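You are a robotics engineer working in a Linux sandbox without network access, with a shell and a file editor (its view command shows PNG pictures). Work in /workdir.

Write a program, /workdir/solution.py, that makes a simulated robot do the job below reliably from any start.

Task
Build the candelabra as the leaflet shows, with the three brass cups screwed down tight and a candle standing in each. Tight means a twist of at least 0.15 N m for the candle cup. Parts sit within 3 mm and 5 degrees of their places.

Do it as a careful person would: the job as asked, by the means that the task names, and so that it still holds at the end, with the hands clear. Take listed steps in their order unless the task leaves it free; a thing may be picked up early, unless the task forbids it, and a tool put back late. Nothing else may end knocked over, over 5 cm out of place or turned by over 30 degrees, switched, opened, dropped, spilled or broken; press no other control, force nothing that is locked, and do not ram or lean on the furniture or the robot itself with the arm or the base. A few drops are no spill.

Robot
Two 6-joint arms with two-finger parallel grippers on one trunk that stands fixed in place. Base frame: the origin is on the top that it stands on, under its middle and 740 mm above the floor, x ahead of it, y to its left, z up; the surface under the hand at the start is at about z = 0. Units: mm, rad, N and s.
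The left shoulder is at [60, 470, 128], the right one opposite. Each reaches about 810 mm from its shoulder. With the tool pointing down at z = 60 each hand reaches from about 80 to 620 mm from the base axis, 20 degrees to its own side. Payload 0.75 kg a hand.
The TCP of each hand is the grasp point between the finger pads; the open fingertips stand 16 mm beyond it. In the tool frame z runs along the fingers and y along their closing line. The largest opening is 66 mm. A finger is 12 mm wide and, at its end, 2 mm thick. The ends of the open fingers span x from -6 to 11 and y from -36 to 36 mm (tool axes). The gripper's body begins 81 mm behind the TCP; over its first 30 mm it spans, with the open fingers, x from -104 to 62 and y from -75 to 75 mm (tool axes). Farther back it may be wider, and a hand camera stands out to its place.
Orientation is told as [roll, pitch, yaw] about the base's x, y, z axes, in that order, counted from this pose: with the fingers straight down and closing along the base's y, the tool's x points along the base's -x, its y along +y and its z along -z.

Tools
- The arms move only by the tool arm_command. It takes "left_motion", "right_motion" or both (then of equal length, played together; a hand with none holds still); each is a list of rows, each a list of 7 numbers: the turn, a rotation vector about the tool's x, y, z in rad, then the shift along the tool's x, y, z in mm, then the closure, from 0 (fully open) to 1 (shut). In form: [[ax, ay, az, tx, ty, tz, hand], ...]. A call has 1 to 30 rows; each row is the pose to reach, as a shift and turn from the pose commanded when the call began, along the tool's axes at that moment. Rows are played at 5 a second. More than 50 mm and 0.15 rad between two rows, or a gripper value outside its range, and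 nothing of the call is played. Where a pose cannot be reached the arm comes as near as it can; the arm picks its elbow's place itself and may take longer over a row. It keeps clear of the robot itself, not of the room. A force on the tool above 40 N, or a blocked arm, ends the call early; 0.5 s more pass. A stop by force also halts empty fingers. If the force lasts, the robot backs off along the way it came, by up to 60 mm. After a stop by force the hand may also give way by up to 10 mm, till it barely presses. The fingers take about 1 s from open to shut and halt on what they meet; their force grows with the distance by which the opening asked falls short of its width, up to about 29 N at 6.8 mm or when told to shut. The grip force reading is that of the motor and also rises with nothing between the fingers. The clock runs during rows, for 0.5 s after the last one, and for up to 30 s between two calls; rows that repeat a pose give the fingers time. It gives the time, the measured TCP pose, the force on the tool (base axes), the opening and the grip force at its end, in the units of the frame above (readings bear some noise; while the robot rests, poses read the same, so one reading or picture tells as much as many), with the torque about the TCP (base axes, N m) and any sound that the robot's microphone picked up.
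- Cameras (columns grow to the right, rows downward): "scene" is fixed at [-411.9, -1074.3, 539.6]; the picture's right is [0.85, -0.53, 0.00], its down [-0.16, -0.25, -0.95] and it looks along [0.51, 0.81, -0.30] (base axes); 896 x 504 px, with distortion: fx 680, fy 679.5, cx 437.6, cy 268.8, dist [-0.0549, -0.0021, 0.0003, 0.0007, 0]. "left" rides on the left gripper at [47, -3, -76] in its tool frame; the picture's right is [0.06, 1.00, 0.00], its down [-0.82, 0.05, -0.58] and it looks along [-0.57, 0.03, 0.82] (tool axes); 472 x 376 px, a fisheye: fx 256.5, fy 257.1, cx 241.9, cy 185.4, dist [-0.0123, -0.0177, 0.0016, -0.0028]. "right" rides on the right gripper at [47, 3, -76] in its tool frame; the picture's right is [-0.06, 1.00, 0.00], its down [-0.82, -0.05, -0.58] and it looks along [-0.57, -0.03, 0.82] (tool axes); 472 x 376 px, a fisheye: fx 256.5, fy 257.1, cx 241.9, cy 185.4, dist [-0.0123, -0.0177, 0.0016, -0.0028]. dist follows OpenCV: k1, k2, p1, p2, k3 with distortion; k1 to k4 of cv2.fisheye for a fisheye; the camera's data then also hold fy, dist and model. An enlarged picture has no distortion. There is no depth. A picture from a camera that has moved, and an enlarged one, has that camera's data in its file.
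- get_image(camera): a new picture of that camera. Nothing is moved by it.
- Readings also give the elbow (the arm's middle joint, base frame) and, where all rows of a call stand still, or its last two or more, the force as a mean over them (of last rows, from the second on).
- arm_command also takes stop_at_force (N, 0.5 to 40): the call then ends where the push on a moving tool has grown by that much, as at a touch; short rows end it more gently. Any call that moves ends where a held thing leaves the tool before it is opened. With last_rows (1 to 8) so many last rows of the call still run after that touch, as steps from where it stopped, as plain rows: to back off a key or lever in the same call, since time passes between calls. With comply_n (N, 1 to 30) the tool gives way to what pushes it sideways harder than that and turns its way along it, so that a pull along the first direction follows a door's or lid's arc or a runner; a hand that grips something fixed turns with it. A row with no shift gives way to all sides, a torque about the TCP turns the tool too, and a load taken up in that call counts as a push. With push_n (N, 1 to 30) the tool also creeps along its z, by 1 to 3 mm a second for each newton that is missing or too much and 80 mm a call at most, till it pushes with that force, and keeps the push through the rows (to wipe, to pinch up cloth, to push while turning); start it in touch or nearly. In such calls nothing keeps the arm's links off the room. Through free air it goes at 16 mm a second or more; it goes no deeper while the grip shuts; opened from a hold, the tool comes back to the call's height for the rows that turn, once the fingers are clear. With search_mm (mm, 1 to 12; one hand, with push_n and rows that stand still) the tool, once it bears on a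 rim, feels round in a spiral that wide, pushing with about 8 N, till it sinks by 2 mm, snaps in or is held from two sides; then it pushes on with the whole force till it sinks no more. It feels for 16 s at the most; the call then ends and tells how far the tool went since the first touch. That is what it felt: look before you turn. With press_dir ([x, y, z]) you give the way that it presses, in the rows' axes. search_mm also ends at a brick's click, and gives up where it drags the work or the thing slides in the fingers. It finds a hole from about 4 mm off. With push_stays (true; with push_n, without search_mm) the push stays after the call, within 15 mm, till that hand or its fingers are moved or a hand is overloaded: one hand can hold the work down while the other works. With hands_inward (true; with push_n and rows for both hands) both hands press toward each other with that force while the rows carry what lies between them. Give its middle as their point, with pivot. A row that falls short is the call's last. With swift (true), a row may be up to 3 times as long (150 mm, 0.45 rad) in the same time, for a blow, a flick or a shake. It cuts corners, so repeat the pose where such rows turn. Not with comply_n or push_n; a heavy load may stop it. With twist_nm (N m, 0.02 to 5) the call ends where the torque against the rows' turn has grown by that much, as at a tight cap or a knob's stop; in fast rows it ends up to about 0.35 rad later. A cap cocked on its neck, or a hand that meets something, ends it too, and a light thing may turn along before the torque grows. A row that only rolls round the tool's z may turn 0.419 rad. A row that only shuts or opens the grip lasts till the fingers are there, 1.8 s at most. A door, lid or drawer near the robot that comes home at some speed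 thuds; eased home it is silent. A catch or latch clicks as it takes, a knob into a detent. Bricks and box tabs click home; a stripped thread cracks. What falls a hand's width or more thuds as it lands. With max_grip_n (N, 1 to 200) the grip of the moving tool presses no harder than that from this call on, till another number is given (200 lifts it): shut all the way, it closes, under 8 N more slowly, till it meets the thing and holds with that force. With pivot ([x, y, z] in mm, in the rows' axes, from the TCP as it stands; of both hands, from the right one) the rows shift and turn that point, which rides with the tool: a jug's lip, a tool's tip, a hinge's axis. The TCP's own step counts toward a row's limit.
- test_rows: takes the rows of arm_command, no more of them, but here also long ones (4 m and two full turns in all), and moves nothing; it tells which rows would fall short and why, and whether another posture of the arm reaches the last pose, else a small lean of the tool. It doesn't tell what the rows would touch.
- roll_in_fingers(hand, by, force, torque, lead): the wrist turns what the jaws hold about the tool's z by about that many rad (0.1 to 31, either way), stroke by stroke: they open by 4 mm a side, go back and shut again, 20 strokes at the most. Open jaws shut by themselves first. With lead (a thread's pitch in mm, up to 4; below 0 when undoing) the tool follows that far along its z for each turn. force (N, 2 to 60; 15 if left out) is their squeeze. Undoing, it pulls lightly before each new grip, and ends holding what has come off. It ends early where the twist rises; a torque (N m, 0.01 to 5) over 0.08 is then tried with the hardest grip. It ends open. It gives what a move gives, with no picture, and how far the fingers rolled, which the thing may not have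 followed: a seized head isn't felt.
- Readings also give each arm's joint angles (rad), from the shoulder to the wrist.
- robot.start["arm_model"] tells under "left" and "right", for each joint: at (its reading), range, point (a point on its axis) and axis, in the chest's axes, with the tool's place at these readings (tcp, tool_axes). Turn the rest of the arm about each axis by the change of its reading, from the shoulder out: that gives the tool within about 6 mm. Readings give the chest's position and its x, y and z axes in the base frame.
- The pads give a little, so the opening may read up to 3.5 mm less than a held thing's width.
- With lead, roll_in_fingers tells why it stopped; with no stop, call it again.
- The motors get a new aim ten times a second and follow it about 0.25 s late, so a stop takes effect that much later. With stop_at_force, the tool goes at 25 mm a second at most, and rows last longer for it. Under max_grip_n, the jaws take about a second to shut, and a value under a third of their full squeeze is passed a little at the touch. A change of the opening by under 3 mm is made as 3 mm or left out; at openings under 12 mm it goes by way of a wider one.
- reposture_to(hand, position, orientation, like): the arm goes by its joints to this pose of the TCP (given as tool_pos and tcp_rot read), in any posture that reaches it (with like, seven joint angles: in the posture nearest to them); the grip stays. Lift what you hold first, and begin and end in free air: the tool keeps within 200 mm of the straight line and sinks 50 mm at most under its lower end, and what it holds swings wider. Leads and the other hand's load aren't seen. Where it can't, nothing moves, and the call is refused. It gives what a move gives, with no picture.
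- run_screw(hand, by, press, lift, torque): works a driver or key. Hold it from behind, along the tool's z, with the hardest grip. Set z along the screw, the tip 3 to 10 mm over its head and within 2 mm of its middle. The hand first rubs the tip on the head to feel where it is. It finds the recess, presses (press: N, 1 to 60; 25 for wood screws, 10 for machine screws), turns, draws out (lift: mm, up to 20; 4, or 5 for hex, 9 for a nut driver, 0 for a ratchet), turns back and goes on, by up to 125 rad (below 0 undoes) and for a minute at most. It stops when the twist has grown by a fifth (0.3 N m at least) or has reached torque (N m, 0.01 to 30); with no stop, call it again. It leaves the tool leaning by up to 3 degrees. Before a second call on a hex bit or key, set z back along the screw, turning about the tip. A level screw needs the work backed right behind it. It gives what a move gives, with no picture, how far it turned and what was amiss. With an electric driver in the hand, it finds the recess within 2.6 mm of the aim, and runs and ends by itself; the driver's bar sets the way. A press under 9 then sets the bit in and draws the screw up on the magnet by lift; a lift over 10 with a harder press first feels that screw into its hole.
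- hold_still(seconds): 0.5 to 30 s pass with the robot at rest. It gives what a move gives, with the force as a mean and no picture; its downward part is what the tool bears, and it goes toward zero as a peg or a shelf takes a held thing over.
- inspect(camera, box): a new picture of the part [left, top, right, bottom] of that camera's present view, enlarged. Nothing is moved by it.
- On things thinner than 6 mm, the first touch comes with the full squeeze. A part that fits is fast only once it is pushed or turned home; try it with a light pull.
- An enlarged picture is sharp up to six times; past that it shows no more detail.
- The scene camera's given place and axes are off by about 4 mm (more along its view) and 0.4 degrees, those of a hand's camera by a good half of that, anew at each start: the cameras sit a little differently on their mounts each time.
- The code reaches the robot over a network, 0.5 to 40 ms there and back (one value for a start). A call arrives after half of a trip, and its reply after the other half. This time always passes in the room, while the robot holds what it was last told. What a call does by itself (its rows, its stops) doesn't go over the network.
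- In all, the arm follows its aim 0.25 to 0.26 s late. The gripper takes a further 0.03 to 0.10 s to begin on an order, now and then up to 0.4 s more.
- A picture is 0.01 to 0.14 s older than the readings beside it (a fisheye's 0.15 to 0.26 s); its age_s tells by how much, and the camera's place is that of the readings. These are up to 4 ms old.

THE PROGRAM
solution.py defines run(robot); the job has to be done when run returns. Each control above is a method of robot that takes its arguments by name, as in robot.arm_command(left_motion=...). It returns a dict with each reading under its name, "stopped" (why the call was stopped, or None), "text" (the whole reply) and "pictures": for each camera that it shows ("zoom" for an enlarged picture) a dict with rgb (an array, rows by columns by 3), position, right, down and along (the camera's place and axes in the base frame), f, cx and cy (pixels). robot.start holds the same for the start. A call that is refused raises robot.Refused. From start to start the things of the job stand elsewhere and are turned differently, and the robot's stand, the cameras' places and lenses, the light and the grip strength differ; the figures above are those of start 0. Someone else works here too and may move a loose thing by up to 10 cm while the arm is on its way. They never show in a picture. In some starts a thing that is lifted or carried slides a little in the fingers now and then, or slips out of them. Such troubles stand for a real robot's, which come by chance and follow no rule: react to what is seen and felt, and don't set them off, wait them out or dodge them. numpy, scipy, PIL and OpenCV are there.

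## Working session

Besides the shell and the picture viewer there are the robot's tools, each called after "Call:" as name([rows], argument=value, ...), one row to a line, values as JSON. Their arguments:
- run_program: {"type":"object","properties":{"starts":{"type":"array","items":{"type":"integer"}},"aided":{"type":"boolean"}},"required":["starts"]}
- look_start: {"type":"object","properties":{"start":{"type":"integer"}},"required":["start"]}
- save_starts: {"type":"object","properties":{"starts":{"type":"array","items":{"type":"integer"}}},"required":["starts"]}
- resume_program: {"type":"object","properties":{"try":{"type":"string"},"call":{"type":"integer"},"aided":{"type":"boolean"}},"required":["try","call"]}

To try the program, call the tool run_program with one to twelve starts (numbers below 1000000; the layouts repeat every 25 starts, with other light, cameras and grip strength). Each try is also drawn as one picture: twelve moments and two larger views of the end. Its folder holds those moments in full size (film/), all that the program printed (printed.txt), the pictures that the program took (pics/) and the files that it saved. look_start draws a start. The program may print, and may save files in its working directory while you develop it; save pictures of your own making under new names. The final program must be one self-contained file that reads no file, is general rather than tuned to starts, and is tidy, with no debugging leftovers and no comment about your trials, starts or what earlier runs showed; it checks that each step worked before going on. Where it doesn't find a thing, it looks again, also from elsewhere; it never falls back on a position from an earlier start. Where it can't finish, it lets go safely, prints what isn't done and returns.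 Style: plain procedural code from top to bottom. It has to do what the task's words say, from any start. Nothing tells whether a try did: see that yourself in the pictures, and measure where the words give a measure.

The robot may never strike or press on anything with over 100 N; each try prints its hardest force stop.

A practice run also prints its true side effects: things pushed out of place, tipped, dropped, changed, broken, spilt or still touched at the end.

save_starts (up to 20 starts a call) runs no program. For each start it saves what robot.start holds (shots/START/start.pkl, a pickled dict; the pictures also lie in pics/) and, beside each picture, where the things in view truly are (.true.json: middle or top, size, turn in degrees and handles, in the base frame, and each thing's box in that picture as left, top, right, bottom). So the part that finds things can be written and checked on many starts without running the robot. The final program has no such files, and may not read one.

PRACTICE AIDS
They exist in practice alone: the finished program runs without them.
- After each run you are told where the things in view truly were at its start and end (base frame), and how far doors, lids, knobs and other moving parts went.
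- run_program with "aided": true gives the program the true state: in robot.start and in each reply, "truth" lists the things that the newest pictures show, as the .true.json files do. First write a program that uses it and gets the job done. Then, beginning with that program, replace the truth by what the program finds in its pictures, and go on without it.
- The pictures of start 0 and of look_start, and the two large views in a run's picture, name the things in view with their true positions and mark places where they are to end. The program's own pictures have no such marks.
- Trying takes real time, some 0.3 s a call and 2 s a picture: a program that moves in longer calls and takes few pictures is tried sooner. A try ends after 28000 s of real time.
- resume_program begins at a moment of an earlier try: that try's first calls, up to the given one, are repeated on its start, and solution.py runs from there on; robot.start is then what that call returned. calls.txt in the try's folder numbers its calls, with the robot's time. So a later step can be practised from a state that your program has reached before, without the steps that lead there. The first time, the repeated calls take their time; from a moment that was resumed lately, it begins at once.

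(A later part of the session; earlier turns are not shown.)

Call:
run_program(starts=[102,104,105,107,110,111,112,113,114,115])

```text
start 102: the program ran to its end; ended at 1196 s after 1024 calls; force stops 0; side effects: none; picture: runs/036_start102/film.png
truly, at the start (base frame, mm): candelabra foot middle [281.0, 79.0, 83.0], turned -75.0 degrees; china stem middle [245.0, -250.0, 50.0], turned 180.0 degrees; brass collar middle [268.0, -345.0, 19.0], turned -164.0 degrees; brass arm middle [320.0, -310.0, 42.0], turned -90.0 degrees; drip pan middle [248.0, 435.0, 19.0], turned -180.0 degrees; dinner candle middle [415.0, -285.0, 78.0], turned -180.0 degrees; drip pan middle [248.0, 350.0, 19.0], turned -180.0 degrees; dinner candle middle [415.0, -345.0, 78.0], turned -180.0 degrees; drip pan middle [275.0, 271.0, 19.0], turned -178.0 degrees; dinner candle middle [415.0, -405.0, 78.0], turned -180.0 degrees; candle cup middle [332.0, 435.0, 30.0], turned 180.0 degrees; candle cup middle [332.0, 350.0, 30.0], turned 180.0 degrees; candle cup middle [332.0, 265.0, 30.0], turned 180.0 degrees; leaflet middle [662.0, 374.0, 133.0], turned -89.0 degrees
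truly, at the end (base frame, mm): candelabra foot middle [271.0, 45.0, 83.0], turned -86.0 degrees; china stem middle [270.0, 45.0, 72.0], turned -117.0 degrees; brass collar middle [271.0, 45.0, 116.0], turned -170.0 degrees; brass arm middle [270.0, 45.0, 125.0], turned 10.0 degrees; drip pan middle [358.0, 61.0, 143.0], turned 64.0 degrees; dinner candle middle [359.0, 61.0, 227.0], turned -64.0 degrees; drip pan middle [181.0, 28.0, 143.0], turned -57.0 degrees; dinner candle middle [271.0, 45.0, 243.0], turned -37.0 degrees; drip pan middle [270.0, 45.0, 159.0], turned 85.0 degrees; dinner candle middle [182.0, 29.0, 227.0], turned -27.0 degrees; candle cup middle [359.0, 61.0, 160.0], turned -151.0 degrees; candle cup middle [182.0, 29.0, 160.0], turned -138.0 degrees; candle cup middle [271.0, 45.0, 176.0], turned -127.0 degrees; jar medallion middle [210.0, 650.0, 16.0], turned -90.0 degrees; brass bridge middle [120.0, 650.0, 24.0], turned -90.0 degrees
The candelabra is built.

start 104: the program ran to its end; ended at 1187 s after 1058 calls; force stops 0; side effects: none; picture: runs/036_start104/film.png
truly, at the start (base frame, mm): candelabra foot middle [238.0, 123.0, 83.0], turned -95.0 degrees; china stem middle [195.0, -200.0, 50.0], turned 180.0 degrees; brass collar middle [217.0, -344.0, 19.0], turned 179.0 degrees; brass arm middle [270.0, -260.0, 42.0], turned -90.0 degrees; drip pan middle [224.0, 482.0, 19.0], turned 175.0 degrees; dinner candle middle [365.0, -235.0, 78.0], turned 180.0 degrees; drip pan middle [198.0, 400.0, 19.0], turned 180.0 degrees; dinner candle middle [365.0, -295.0, 78.0], turned 180.0 degrees; drip pan middle [198.0, 315.0, 19.0], turned 180.0 degrees; dinner candle middle [365.0, -355.0, 78.0], turned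 180.0 degrees; candle cup middle [282.0, 485.0, 30.0], turned 180.0 degrees; candle cup middle [282.0, 400.0, 30.0], turned 180.0 degrees; candle cup middle [282.0, 315.0, 30.0], turned 180.0 degrees; leaflet middle [444.0, 337.0, 133.0], turned -93.0 degrees
truly, at the end (base frame, mm): candelabra foot middle [248.0, 35.0, 83.0], turned -69.0 degrees; china stem middle [248.0, 35.0, 72.0], turned -133.0 degrees; brass collar middle [249.0, 35.0, 116.0], turned -41.0 degrees; brass arm middle [249.0, 35.0, 125.0], turned -143.0 degrees; drip pan middle [176.0, -18.0, 143.0], turned 73.0 degrees; dinner candle middle [320.0, 88.0, 227.0], turned -66.0 degrees; drip pan middle [320.0, 89.0, 143.0], turned 114.0 degrees; dinner candle middle [249.0, 35.0, 243.0], turned -51.0 degrees; drip pan middle [249.0, 35.0, 159.0], turned 120.0 degrees; dinner candle middle [177.0, -19.0, 227.0], turned -50.0 degrees; candle cup middle [176.0, -18.0, 160.0], turned -148.0 degrees; candle cup middle [321.0, 89.0, 160.0], turned -156.0 degrees; candle cup middle [248.0, 35.0, 176.0], turned -96.0 degrees; leaflet middle [444.0, 337.0, 133.0], turned -93.0 degrees; jar medallion middle [160.0, 700.0, 16.0], turned -90.0 degrees
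The candelabra is built.

start 105: the program ran to its end; ended at 1202 s after 1064 calls; force stops 0; side effects: none; picture: runs/036_start105/film.png
truly, at the start (base frame, mm): candelabra foot middle [242.0, 139.0, 83.0], turned -84.0 degrees; china stem middle [195.0, -200.0, 50.0], turned 180.0 degrees; brass collar middle [193.0, -282.0, 19.0], turned 178.0 degrees; brass arm middle [270.0, -260.0, 42.0], turned -90.0 degrees; drip pan middle [198.0, 485.0, 19.0], turned 180.0 degrees; dinner candle middle [365.0, -235.0, 78.0], turned 180.0 degrees; drip pan middle [198.0, 400.0, 19.0], turned 180.0 degrees; dinner candle middle [365.0, -295.0, 78.0], turned 180.0 degrees; drip pan middle [198.0, 315.0, 19.0], turned 180.0 degrees; dinner candle middle [365.0, -355.0, 78.0], turned 180.0 degrees; candle cup middle [282.0, 485.0, 30.0], turned 180.0 degrees; candle cup middle [282.0, 400.0, 30.0], turned 180.0 degrees; candle cup middle [282.0, 315.0, 30.0], turned 180.0 degrees; leaflet middle [510.0, 407.0, 133.0], turned -91.0 degrees
truly, at the end (base frame, mm): candelabra foot middle [286.0, 48.0, 83.0], turned -111.0 degrees; china stem middle [286.0, 48.0, 72.0], turned 42.0 degrees; brass collar middle [286.0, 47.0, 116.0], turned -124.0 degrees; brass arm middle [286.0, 47.0, 125.0], turned 174.0 degrees; drip pan middle [197.0, 56.0, 143.0], turned -166.0 degrees; dinner candle middle [375.0, 37.0, 227.0], turned -79.0 degrees; drip pan middle [375.0, 37.0, 143.0], turned -110.0 degrees; dinner candle middle [286.0, 48.0, 243.0], turned -68.0 degrees; drip pan middle [286.0, 47.0, 159.0], turned -178.0 degrees; dinner candle middle [196.0, 56.0, 227.0], turned 153.0 degrees; candle cup middle [196.0, 56.0, 160.0], turned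 119.0 degrees; candle cup middle [375.0, 38.0, 160.0], turned -114.0 degrees; candle cup middle [286.0, 48.0, 176.0], turned -175.0 degrees; leaflet middle [510.0, 407.0, 133.0], turned -91.0 degrees
Setback: the arm is not where it was expected
Setback: the arm of the candelabra is not where it was
The candelabra is built.

start 107: the program ran to its end; ended at 1185 s after 1020 calls; force stops 0; side effects: none; picture: runs/036_start107/film.png
truly, at the start (base frame, mm): candelabra foot middle [259.0, 96.0, 83.0], turned -105.0 degrees; china stem middle [245.0, -250.0, 50.0], turned 180.0 degrees; brass collar middle [253.0, -335.0, 19.0], turned -177.0 degrees; brass arm middle [320.0, -310.0, 42.0], turned -90.0 degrees; drip pan middle [272.0, 440.0, 19.0], turned 177.0 degrees; dinner candle middle [415.0, -285.0, 78.0], turned 180.0 degrees; drip pan middle [248.0, 350.0, 19.0], turned 180.0 degrees; dinner candle middle [415.0, -345.0, 78.0], turned 180.0 degrees; drip pan middle [248.0, 265.0, 19.0], turned 180.0 degrees; dinner candle middle [415.0, -405.0, 78.0], turned 180.0 degrees; candle cup middle [332.0, 435.0, 30.0], turned 180.0 degrees; candle cup middle [332.0, 350.0, 30.0], turned 180.0 degrees; candle cup middle [332.0, 265.0, 30.0], turned 180.0 degrees; leaflet middle [597.0, 341.0, 133.0], turned -80.0 degrees
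truly, at the end (base frame, mm): candelabra foot middle [265.0, 52.0, 83.0], turned -98.0 degrees; china stem middle [265.0, 52.0, 72.0], turned 146.0 degrees; brass collar middle [265.0, 52.0, 116.0], turned -48.0 degrees; brass arm middle [265.0, 52.0, 125.0], turned 20.0 degrees; drip pan middle [350.0, 83.0, 143.0], turned -15.0 degrees; dinner candle middle [350.0, 83.0, 227.0], turned -38.0 degrees; drip pan middle [181.0, 21.0, 143.0], turned 25.0 degrees; dinner candle middle [265.0, 52.0, 243.0], turned -53.0 degrees; drip pan middle [265.0, 52.0, 159.0], turned 70.0 degrees; dinner candle middle [180.0, 21.0, 227.0], turned -27.0 degrees; candle cup middle [350.0, 83.0, 160.0], turned -165.0 degrees; candle cup middle [180.0, 21.0, 160.0], turned -167.0 degrees; candle cup middle [265.0, 52.0, 176.0], turned -148.0 degrees; jar medallion middle [210.0, 650.0, 16.0], turned -90.0 degrees; leaflet middle [597.0, 341.0, 133.0], turned -80.0 degrees
The candelabra is built.

start 110: the program ran to its end; ended at 1104 s after 937 calls; force stops 0; side effects: none; picture: runs/036_start110/film.png
truly, at the start (base frame, mm): candelabra foot middle [300.0, 95.0, 83.0], turned -95.0 degrees; china stem middle [245.0, -250.0, 50.0], turned 180.0 degrees; brass collar middle [252.0, -307.0, 19.0], turned 171.0 degrees; brass arm middle [320.0, -310.0, 42.0], turned -90.0 degrees; drip pan middle [248.0, 435.0, 19.0], turned 180.0 degrees; dinner candle middle [415.0, -285.0, 78.0], turned 180.0 degrees; drip pan middle [275.0, 343.0, 19.0], turned -178.0 degrees; dinner candle middle [415.0, -345.0, 78.0], turned 180.0 degrees; drip pan middle [248.0, 265.0, 19.0], turned 180.0 degrees; dinner candle middle [415.0, -405.0, 78.0], turned 180.0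 degrees; candle cup middle [332.0, 435.0, 30.0], turned 180.0 degrees; candle cup middle [332.0, 350.0, 30.0], turned 180.0 degrees; candle cup middle [332.0, 265.0, 30.0], turned 180.0 degrees; leaflet middle [647.0, 382.0, 133.0], turned -90.0 degrees
truly, at the end (base frame, mm): candelabra foot middle [251.0, 38.0, 83.0], turned -99.0 degrees; china stem middle [252.0, 39.0, 72.0], turned -135.0 degrees; brass collar middle [252.0, 38.0, 116.0], turned -92.0 degrees; brass arm middle [252.0, 39.0, 125.0], turned 24.0 degrees; drip pan middle [335.0, 75.0, 143.0], turned 123.0 degrees; dinner candle middle [334.0, 74.0, 227.0], turned -64.0 degrees; drip pan middle [168.0, 2.0, 143.0], turned -148.0 degrees; dinner candle middle [251.0, 38.0, 243.0], turned -64.0 degrees; drip pan middle [252.0, 38.0, 159.0], turned -64.0 degrees; dinner candle middle [169.0, 2.0, 227.0], turned -37.0 degrees; candle cup middle [334.0, 75.0, 160.0], turned -150.0 degrees; candle cup middle [169.0, 2.0, 160.0], turned -152.0 degrees; candle cup middle [251.0, 38.0, 176.0], turned -116.0 degrees; jar medallion middle [210.0, 650.0, 16.0], turned -90.0 degrees; brass bridge middle [120.0, 650.0, 24.0], turned -90.0 degrees; leaflet middle [647.0, 382.0, 133.0], turned -90.0 degrees
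The candelabra is built.

start 111: the program ran to its end; ended at 1185 s after 1012 calls; force stops 0; side effects: none; picture: runs/036_start111/film.png
truly, at the start (base frame, mm): candelabra foot middle [244.0, 145.0, 83.0], turned -66.0 degrees; china stem middle [195.0, -200.0, 50.0], turned 180.0 degrees; brass collar middle [226.0, -277.0, 19.0], turned -170.0 degrees; brass arm middle [270.0, -260.0, 42.0], turned -90.0 degrees; drip pan middle [198.0, 485.0, 19.0], turned -180.0 degrees; dinner candle middle [365.0, -235.0, 78.0], turned -180.0 degrees; drip pan middle [198.0, 400.0, 19.0], turned -180.0 degrees; dinner candle middle [365.0, -295.0, 78.0], turned -180.0 degrees; drip pan middle [198.0, 315.0, 19.0], turned -180.0 degrees; dinner candle middle [365.0, -355.0, 78.0], turned -180.0 degrees; candle cup middle [282.0, 485.0, 30.0], turned 180.0 degrees; candle cup middle [282.0, 400.0, 30.0], turned 180.0 degrees; candle cup middle [282.0, 315.0, 30.0], turned 180.0 degrees; leaflet middle [543.0, 374.0, 133.0], turned -107.0 degrees
truly, at the end (base frame, mm): candelabra foot middle [250.0, 39.0, 83.0], turned -49.0 degrees; china stem middle [251.0, 40.0, 72.0], turned 146.0 degrees; brass collar middle [251.0, 40.0, 116.0], turned -87.0 degrees; brass arm middle [250.0, 39.0, 125.0], turned -154.0 degrees; drip pan middle [169.0, 0.0, 143.0], turned -134.0 degrees; dinner candle middle [331.0, 79.0, 227.0], turned -51.0 degrees; drip pan middle [330.0, 79.0, 143.0], turned 72.0 degrees; dinner candle middle [250.0, 39.0, 243.0], turned -52.0 degrees; drip pan middle [250.0, 39.0, 159.0], turned 42.0 degrees; dinner candle middle [169.0, -1.0, 227.0], turned 154.0 degrees; candle cup middle [170.0, 0.0, 160.0], turned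 -174.0 degrees; candle cup middle [331.0, 79.0, 160.0], turned -80.0 degrees; candle cup middle [250.0, 39.0, 176.0], turned -83.0 degrees; leaflet middle [543.0, 374.0, 133.0], turned -107.0 degrees
The candelabra is built.

start 112: the program ran to its end; ended at 1160 s after 1018 calls; force stops 0; side effects: none; picture: runs/036_start112/film.png
truly, at the start (base frame, mm): candelabra foot middle [319.0, 92.0, 83.0], turned -108.0 degrees; china stem middle [245.0, -250.0, 50.0], turned 180.0 degrees; brass collar middle [249.0, -310.0, 19.0], turned 162.0 degrees; brass arm middle [320.0, -310.0, 42.0], turned -90.0 degrees; drip pan middle [248.0, 435.0, 19.0], turned 180.0 degrees; dinner candle middle [415.0, -285.0, 78.0], turned 180.0 degrees; drip pan middle [248.0, 350.0, 19.0], turned 180.0 degrees; dinner candle middle [415.0, -345.0, 78.0], turned 180.0 degrees; drip pan middle [248.0, 265.0, 19.0], turned 180.0 degrees; dinner candle middle [415.0, -405.0, 78.0], turned 180.0 degrees; candle cup middle [332.0, 435.0, 30.0], turned 180.0 degrees; candle cup middle [332.0, 350.0, 30.0], turned 180.0 degrees; candle cup middle [332.0, 265.0, 30.0], turned 180.0 degrees; leaflet middle [616.0, 345.0, 133.0], turned -71.0 degrees
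truly, at the end (base frame, mm): candelabra foot middle [266.0, 45.0, 83.0], turned -114.0 degrees; china stem middle [266.0, 45.0, 72.0], turned -56.0 degrees; brass collar middle [267.0, 46.0, 116.0], turned -91.0 degrees; brass arm middle [266.0, 46.0, 125.0], turned 23.0 degrees; drip pan middle [350.0, 82.0, 143.0], turned 159.0 degrees; dinner candle middle [349.0, 81.0, 227.0], turned -38.0 degrees; drip pan middle [184.0, 9.0, 143.0], turned -179.0 degrees; dinner candle middle [266.0, 45.0, 243.0], turned -37.0 degrees; drip pan middle [266.0, 45.0, 159.0], turned 40.0 degrees; dinner candle middle [184.0, 9.0, 227.0], turned -26.0 degrees; candle cup middle [349.0, 81.0, 160.0], turned -169.0 degrees; candle cup middle [184.0, 10.0, 160.0], turned -76.0 degrees; candle cup middle [266.0, 45.0, 176.0], turned -69.0 degrees; jar medallion middle [210.0, 650.0, 16.0], turned -90.0 degrees; leaflet middle [616.0, 345.0, 133.0], turned -71.0 degrees
The candelabra is built.

start 113: the program ran to its end; ended at 1149 s after 987 calls; force stops 0; side effects: none; picture: runs/036_start113/film.png
truly, at the start (base frame, mm): candelabra foot middle [284.0, 79.0, 83.0], turned -64.0 degrees; china stem middle [245.0, -250.0, 50.0], turned 180.0 degrees; brass collar middle [257.0, -321.0, 19.0], turned -152.0 degrees; brass arm middle [320.0, -310.0, 42.0], turned -90.0 degrees; drip pan middle [275.0, 433.0, 19.0], turned -179.0 degrees; dinner candle middle [415.0, -285.0, 78.0], turned 180.0 degrees; drip pan middle [248.0, 350.0, 19.0], turned 180.0 degrees; dinner candle middle [415.0, -345.0, 78.0], turned 180.0 degrees; drip pan middle [271.0, 258.0, 19.0], turned -175.0 degrees; dinner candle middle [415.0, -405.0, 78.0], turned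 180.0 degrees; candle cup middle [332.0, 435.0, 30.0], turned 180.0 degrees; candle cup middle [332.0, 350.0, 30.0], turned 180.0 degrees; candle cup middle [332.0, 265.0, 30.0], turned 180.0 degrees; leaflet middle [612.0, 296.0, 133.0], turned -84.0 degrees
truly, at the end (base frame, mm): candelabra foot middle [270.0, 47.0, 83.0], turned -74.0 degrees; china stem middle [270.0, 47.0, 72.0], turned -119.0 degrees; brass collar middle [271.0, 48.0, 116.0], turned -30.0 degrees; brass arm middle [270.0, 48.0, 125.0], turned 21.0 degrees; drip pan middle [355.0, 80.0, 143.0], turned 105.0 degrees; dinner candle middle [354.0, 80.0, 227.0], turned -65.0 degrees; drip pan middle [186.0, 15.0, 143.0], turned -148.0 degrees; dinner candle middle [270.0, 47.0, 243.0], turned -38.0 degrees; drip pan middle [270.0, 47.0, 159.0], turned -172.0 degrees; dinner candle middle [187.0, 15.0, 227.0], turned -26.0 degrees; candle cup middle [354.0, 80.0, 160.0], turned -151.0 degrees; candle cup middle [186.0, 15.0, 160.0], turned -124.0 degrees; candle cup middle [270.0, 47.0, 176.0], turned -131.0 degrees; jar medallion middle [210.0, 650.0, 16.0], turned -90.0 degrees; leaflet middle [612.0, 296.0, 133.0], turned -84.0 degrees
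The candelabra is built.

start 114: the program ran to its end; ended at 1139 s after 960 calls; force stops 0; side effects: none; picture: runs/036_start114/film.png
truly, at the start (base frame, mm): candelabra foot middle [319.0, 138.0, 83.0], turned -58.0 degrees; china stem middle [245.0, -200.0, 50.0], turned 180.0 degrees; brass collar middle [242.0, -327.0, 19.0], turned 175.0 degrees; brass arm middle [320.0, -260.0, 42.0], turned -90.0 degrees; drip pan middle [248.0, 483.0, 19.0], turned 179.0 degrees; dinner candle middle [415.0, -235.0, 78.0], turned 180.0 degrees; drip pan middle [248.0, 400.0, 19.0], turned 180.0 degrees; dinner candle middle [415.0, -295.0, 78.0], turned 180.0 degrees; drip pan middle [267.0, 330.0, 19.0], turned 176.0 degrees; dinner candle middle [415.0, -355.0, 78.0], turned 180.0 degrees; candle cup middle [332.0, 485.0, 30.0], turned 180.0 degrees; candle cup middle [332.0, 400.0, 30.0], turned 180.0 degrees; candle cup middle [332.0, 315.0, 30.0], turned 180.0 degrees; leaflet middle [593.0, 368.0, 133.0], turned -88.0 degrees
truly, at the end (base frame, mm): candelabra foot middle [257.0, 47.0, 83.0], turned -79.0 degrees; china stem middle [257.0, 47.0, 72.0], turned -104.0 degrees; brass collar middle [258.0, 48.0, 116.0], turned 126.0 degrees; brass arm middle [257.0, 48.0, 125.0], turned 28.0 degrees; drip pan middle [336.0, 89.0, 143.0], turned -56.0 degrees; dinner candle middle [337.0, 90.0, 227.0], turned -52.0 degrees; drip pan middle [177.0, 5.0, 143.0], turned -58.0 degrees; dinner candle middle [257.0, 48.0, 243.0], turned -52.0 degrees; drip pan middle [257.0, 47.0, 159.0], turned 176.0 degrees; dinner candle middle [178.0, 5.0, 227.0], turned -26.0 degrees; candle cup middle [337.0, 90.0, 160.0], turned -149.0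 degrees; candle cup middle [178.0, 5.0, 160.0], turned -153.0 degrees; candle cup middle [257.0, 47.0, 176.0], turned -132.0 degrees; leaflet middle [593.0, 368.0, 133.0], turned -88.0 degrees; jar medallion middle [210.0, 700.0, 16.0], turned -90.0 degrees
The candelabra is built.

start 115: the program ran to its end; ended at 1130 s after 984 calls; force stops 0; side effects: none; picture: runs/036_start115/film.png
truly, at the start (base frame, mm): candelabra foot middle [306.0, 102.0, 83.0], turned -94.0 degrees; china stem middle [245.0, -250.0, 50.0], turned 180.0 degrees; brass collar middle [267.0, -390.0, 19.0], turned -177.0 degrees; brass arm middle [320.0, -310.0, 42.0], turned -90.0 degrees; drip pan middle [248.0, 435.0, 19.0], turned 180.0 degrees; dinner candle middle [415.0, -285.0, 78.0], turned 180.0 degrees; drip pan middle [248.0, 350.0, 19.0], turned 180.0 degrees; dinner candle middle [415.0, -345.0, 78.0], turned 180.0 degrees; drip pan middle [248.0, 265.0, 19.0], turned 180.0 degrees; dinner candle middle [415.0, -405.0, 78.0], turned 180.0 degrees; candle cup middle [332.0, 435.0, 30.0], turned 180.0 degrees; candle cup middle [332.0, 350.0, 30.0], turned 180.0 degrees; candle cup middle [332.0, 265.0, 30.0], turned 180.0 degrees; leaflet middle [615.0, 221.0, 133.0], turned -74.0 degrees
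truly, at the end (base frame, mm): candelabra foot middle [255.0, 32.0, 83.0], turned -119.0 degrees; china stem middle [255.0, 32.0, 72.0], turned 164.0 degrees; brass collar middle [256.0, 32.0, 116.0], turned -41.0 degrees; brass arm middle [256.0, 32.0, 125.0], turned -156.0 degrees; drip pan middle [173.0, -4.0, 143.0], turned 175.0 degrees; dinner candle middle [338.0, 68.0, 227.0], turned -51.0 degrees; drip pan middle [338.0, 68.0, 143.0], turned 121.0 degrees; dinner candle middle [255.0, 32.0, 243.0], turned -37.0 degrees; drip pan middle [256.0, 32.0, 159.0], turned 78.0 degrees; dinner candle middle [174.0, -4.0, 227.0], turned 175.0 degrees; candle cup middle [173.0, -4.0, 160.0], turned -164.0 degrees; candle cup middle [338.0, 69.0, 160.0], turned -132.0 degrees; candle cup middle [255.0, 32.0, 176.0], turned -136.0 degrees; jar medallion middle [210.0, 650.0, 16.0], turned -90.0 degrees; brass bridge middle [120.0, 650.0, 24.0], turned -90.0 degrees
The candelabra is built.
```

```bash
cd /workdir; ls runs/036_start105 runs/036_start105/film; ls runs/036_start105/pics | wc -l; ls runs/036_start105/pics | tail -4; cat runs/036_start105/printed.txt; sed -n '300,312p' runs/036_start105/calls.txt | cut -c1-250
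```

```text
runs/036_start105:
calls.txt
film
film.png
pics
printed.txt
solution.py

runs/036_start105/film:
00_0s.png
01_39s.png
02_89s.png
03_133s.png
04_188s.png
05_299s.png
06_411s.png
07_628s.png
08_737s.png
09_866s.png
10_1066s.png
11_1202s.png
736
994_zoom.json
994_zoom.png
995_zoom.json
995_zoom.png
Setback: the arm is not where it was expected
Setback: the arm of the candelabra is not where it was
The candelabra is built.
300 363.4 s inspect
301 365.4 s arm_command
302 365.8 s inspect
303 370.9 s arm_command
304 372.8 s arm_command
305 373.2 s inspect
306 373.5 s inspect
307 373.6 s inspect
308 373.8 s inspect
309 375.7 s arm_command
310 376.1 s inspect
311 376.3 s inspect
312 377.6 s arm_command
```

View /workdir/runs/036_start105/film.png

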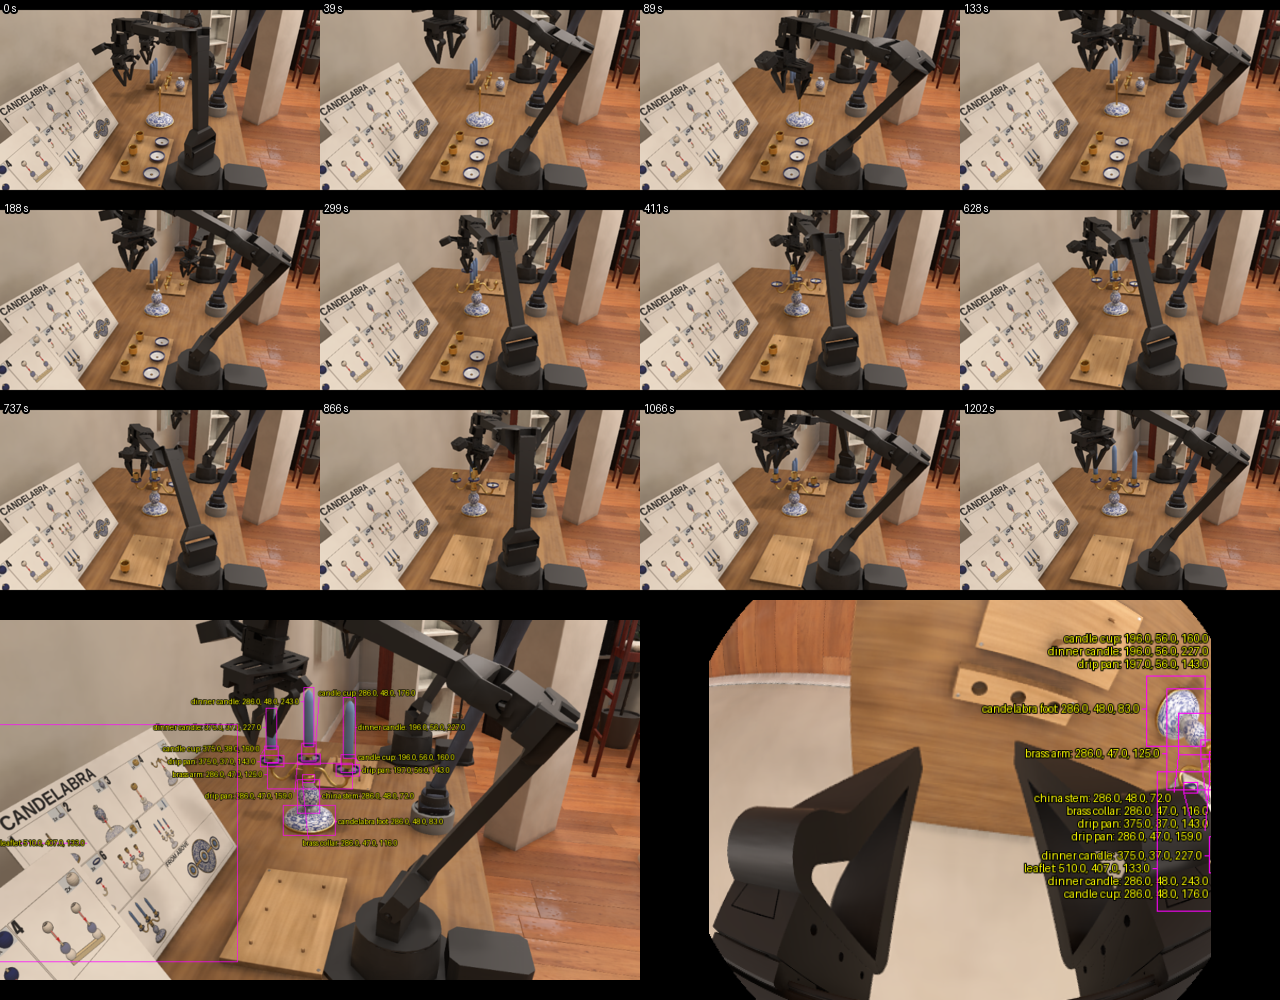

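```bash
cd /workdir; cmp dev/final_v2.py solution.py && echo same; wc solution.py; ls runs | tail -15
```

```text
same
 1980 12897 95669 solution.py
034_start9
035_start11
035_start6
035_start8
035_start9
036_start102
036_start104
036_start105
036_start107
036_start110
036_start111
036_start112
036_start113
036_start114
036_start115
```

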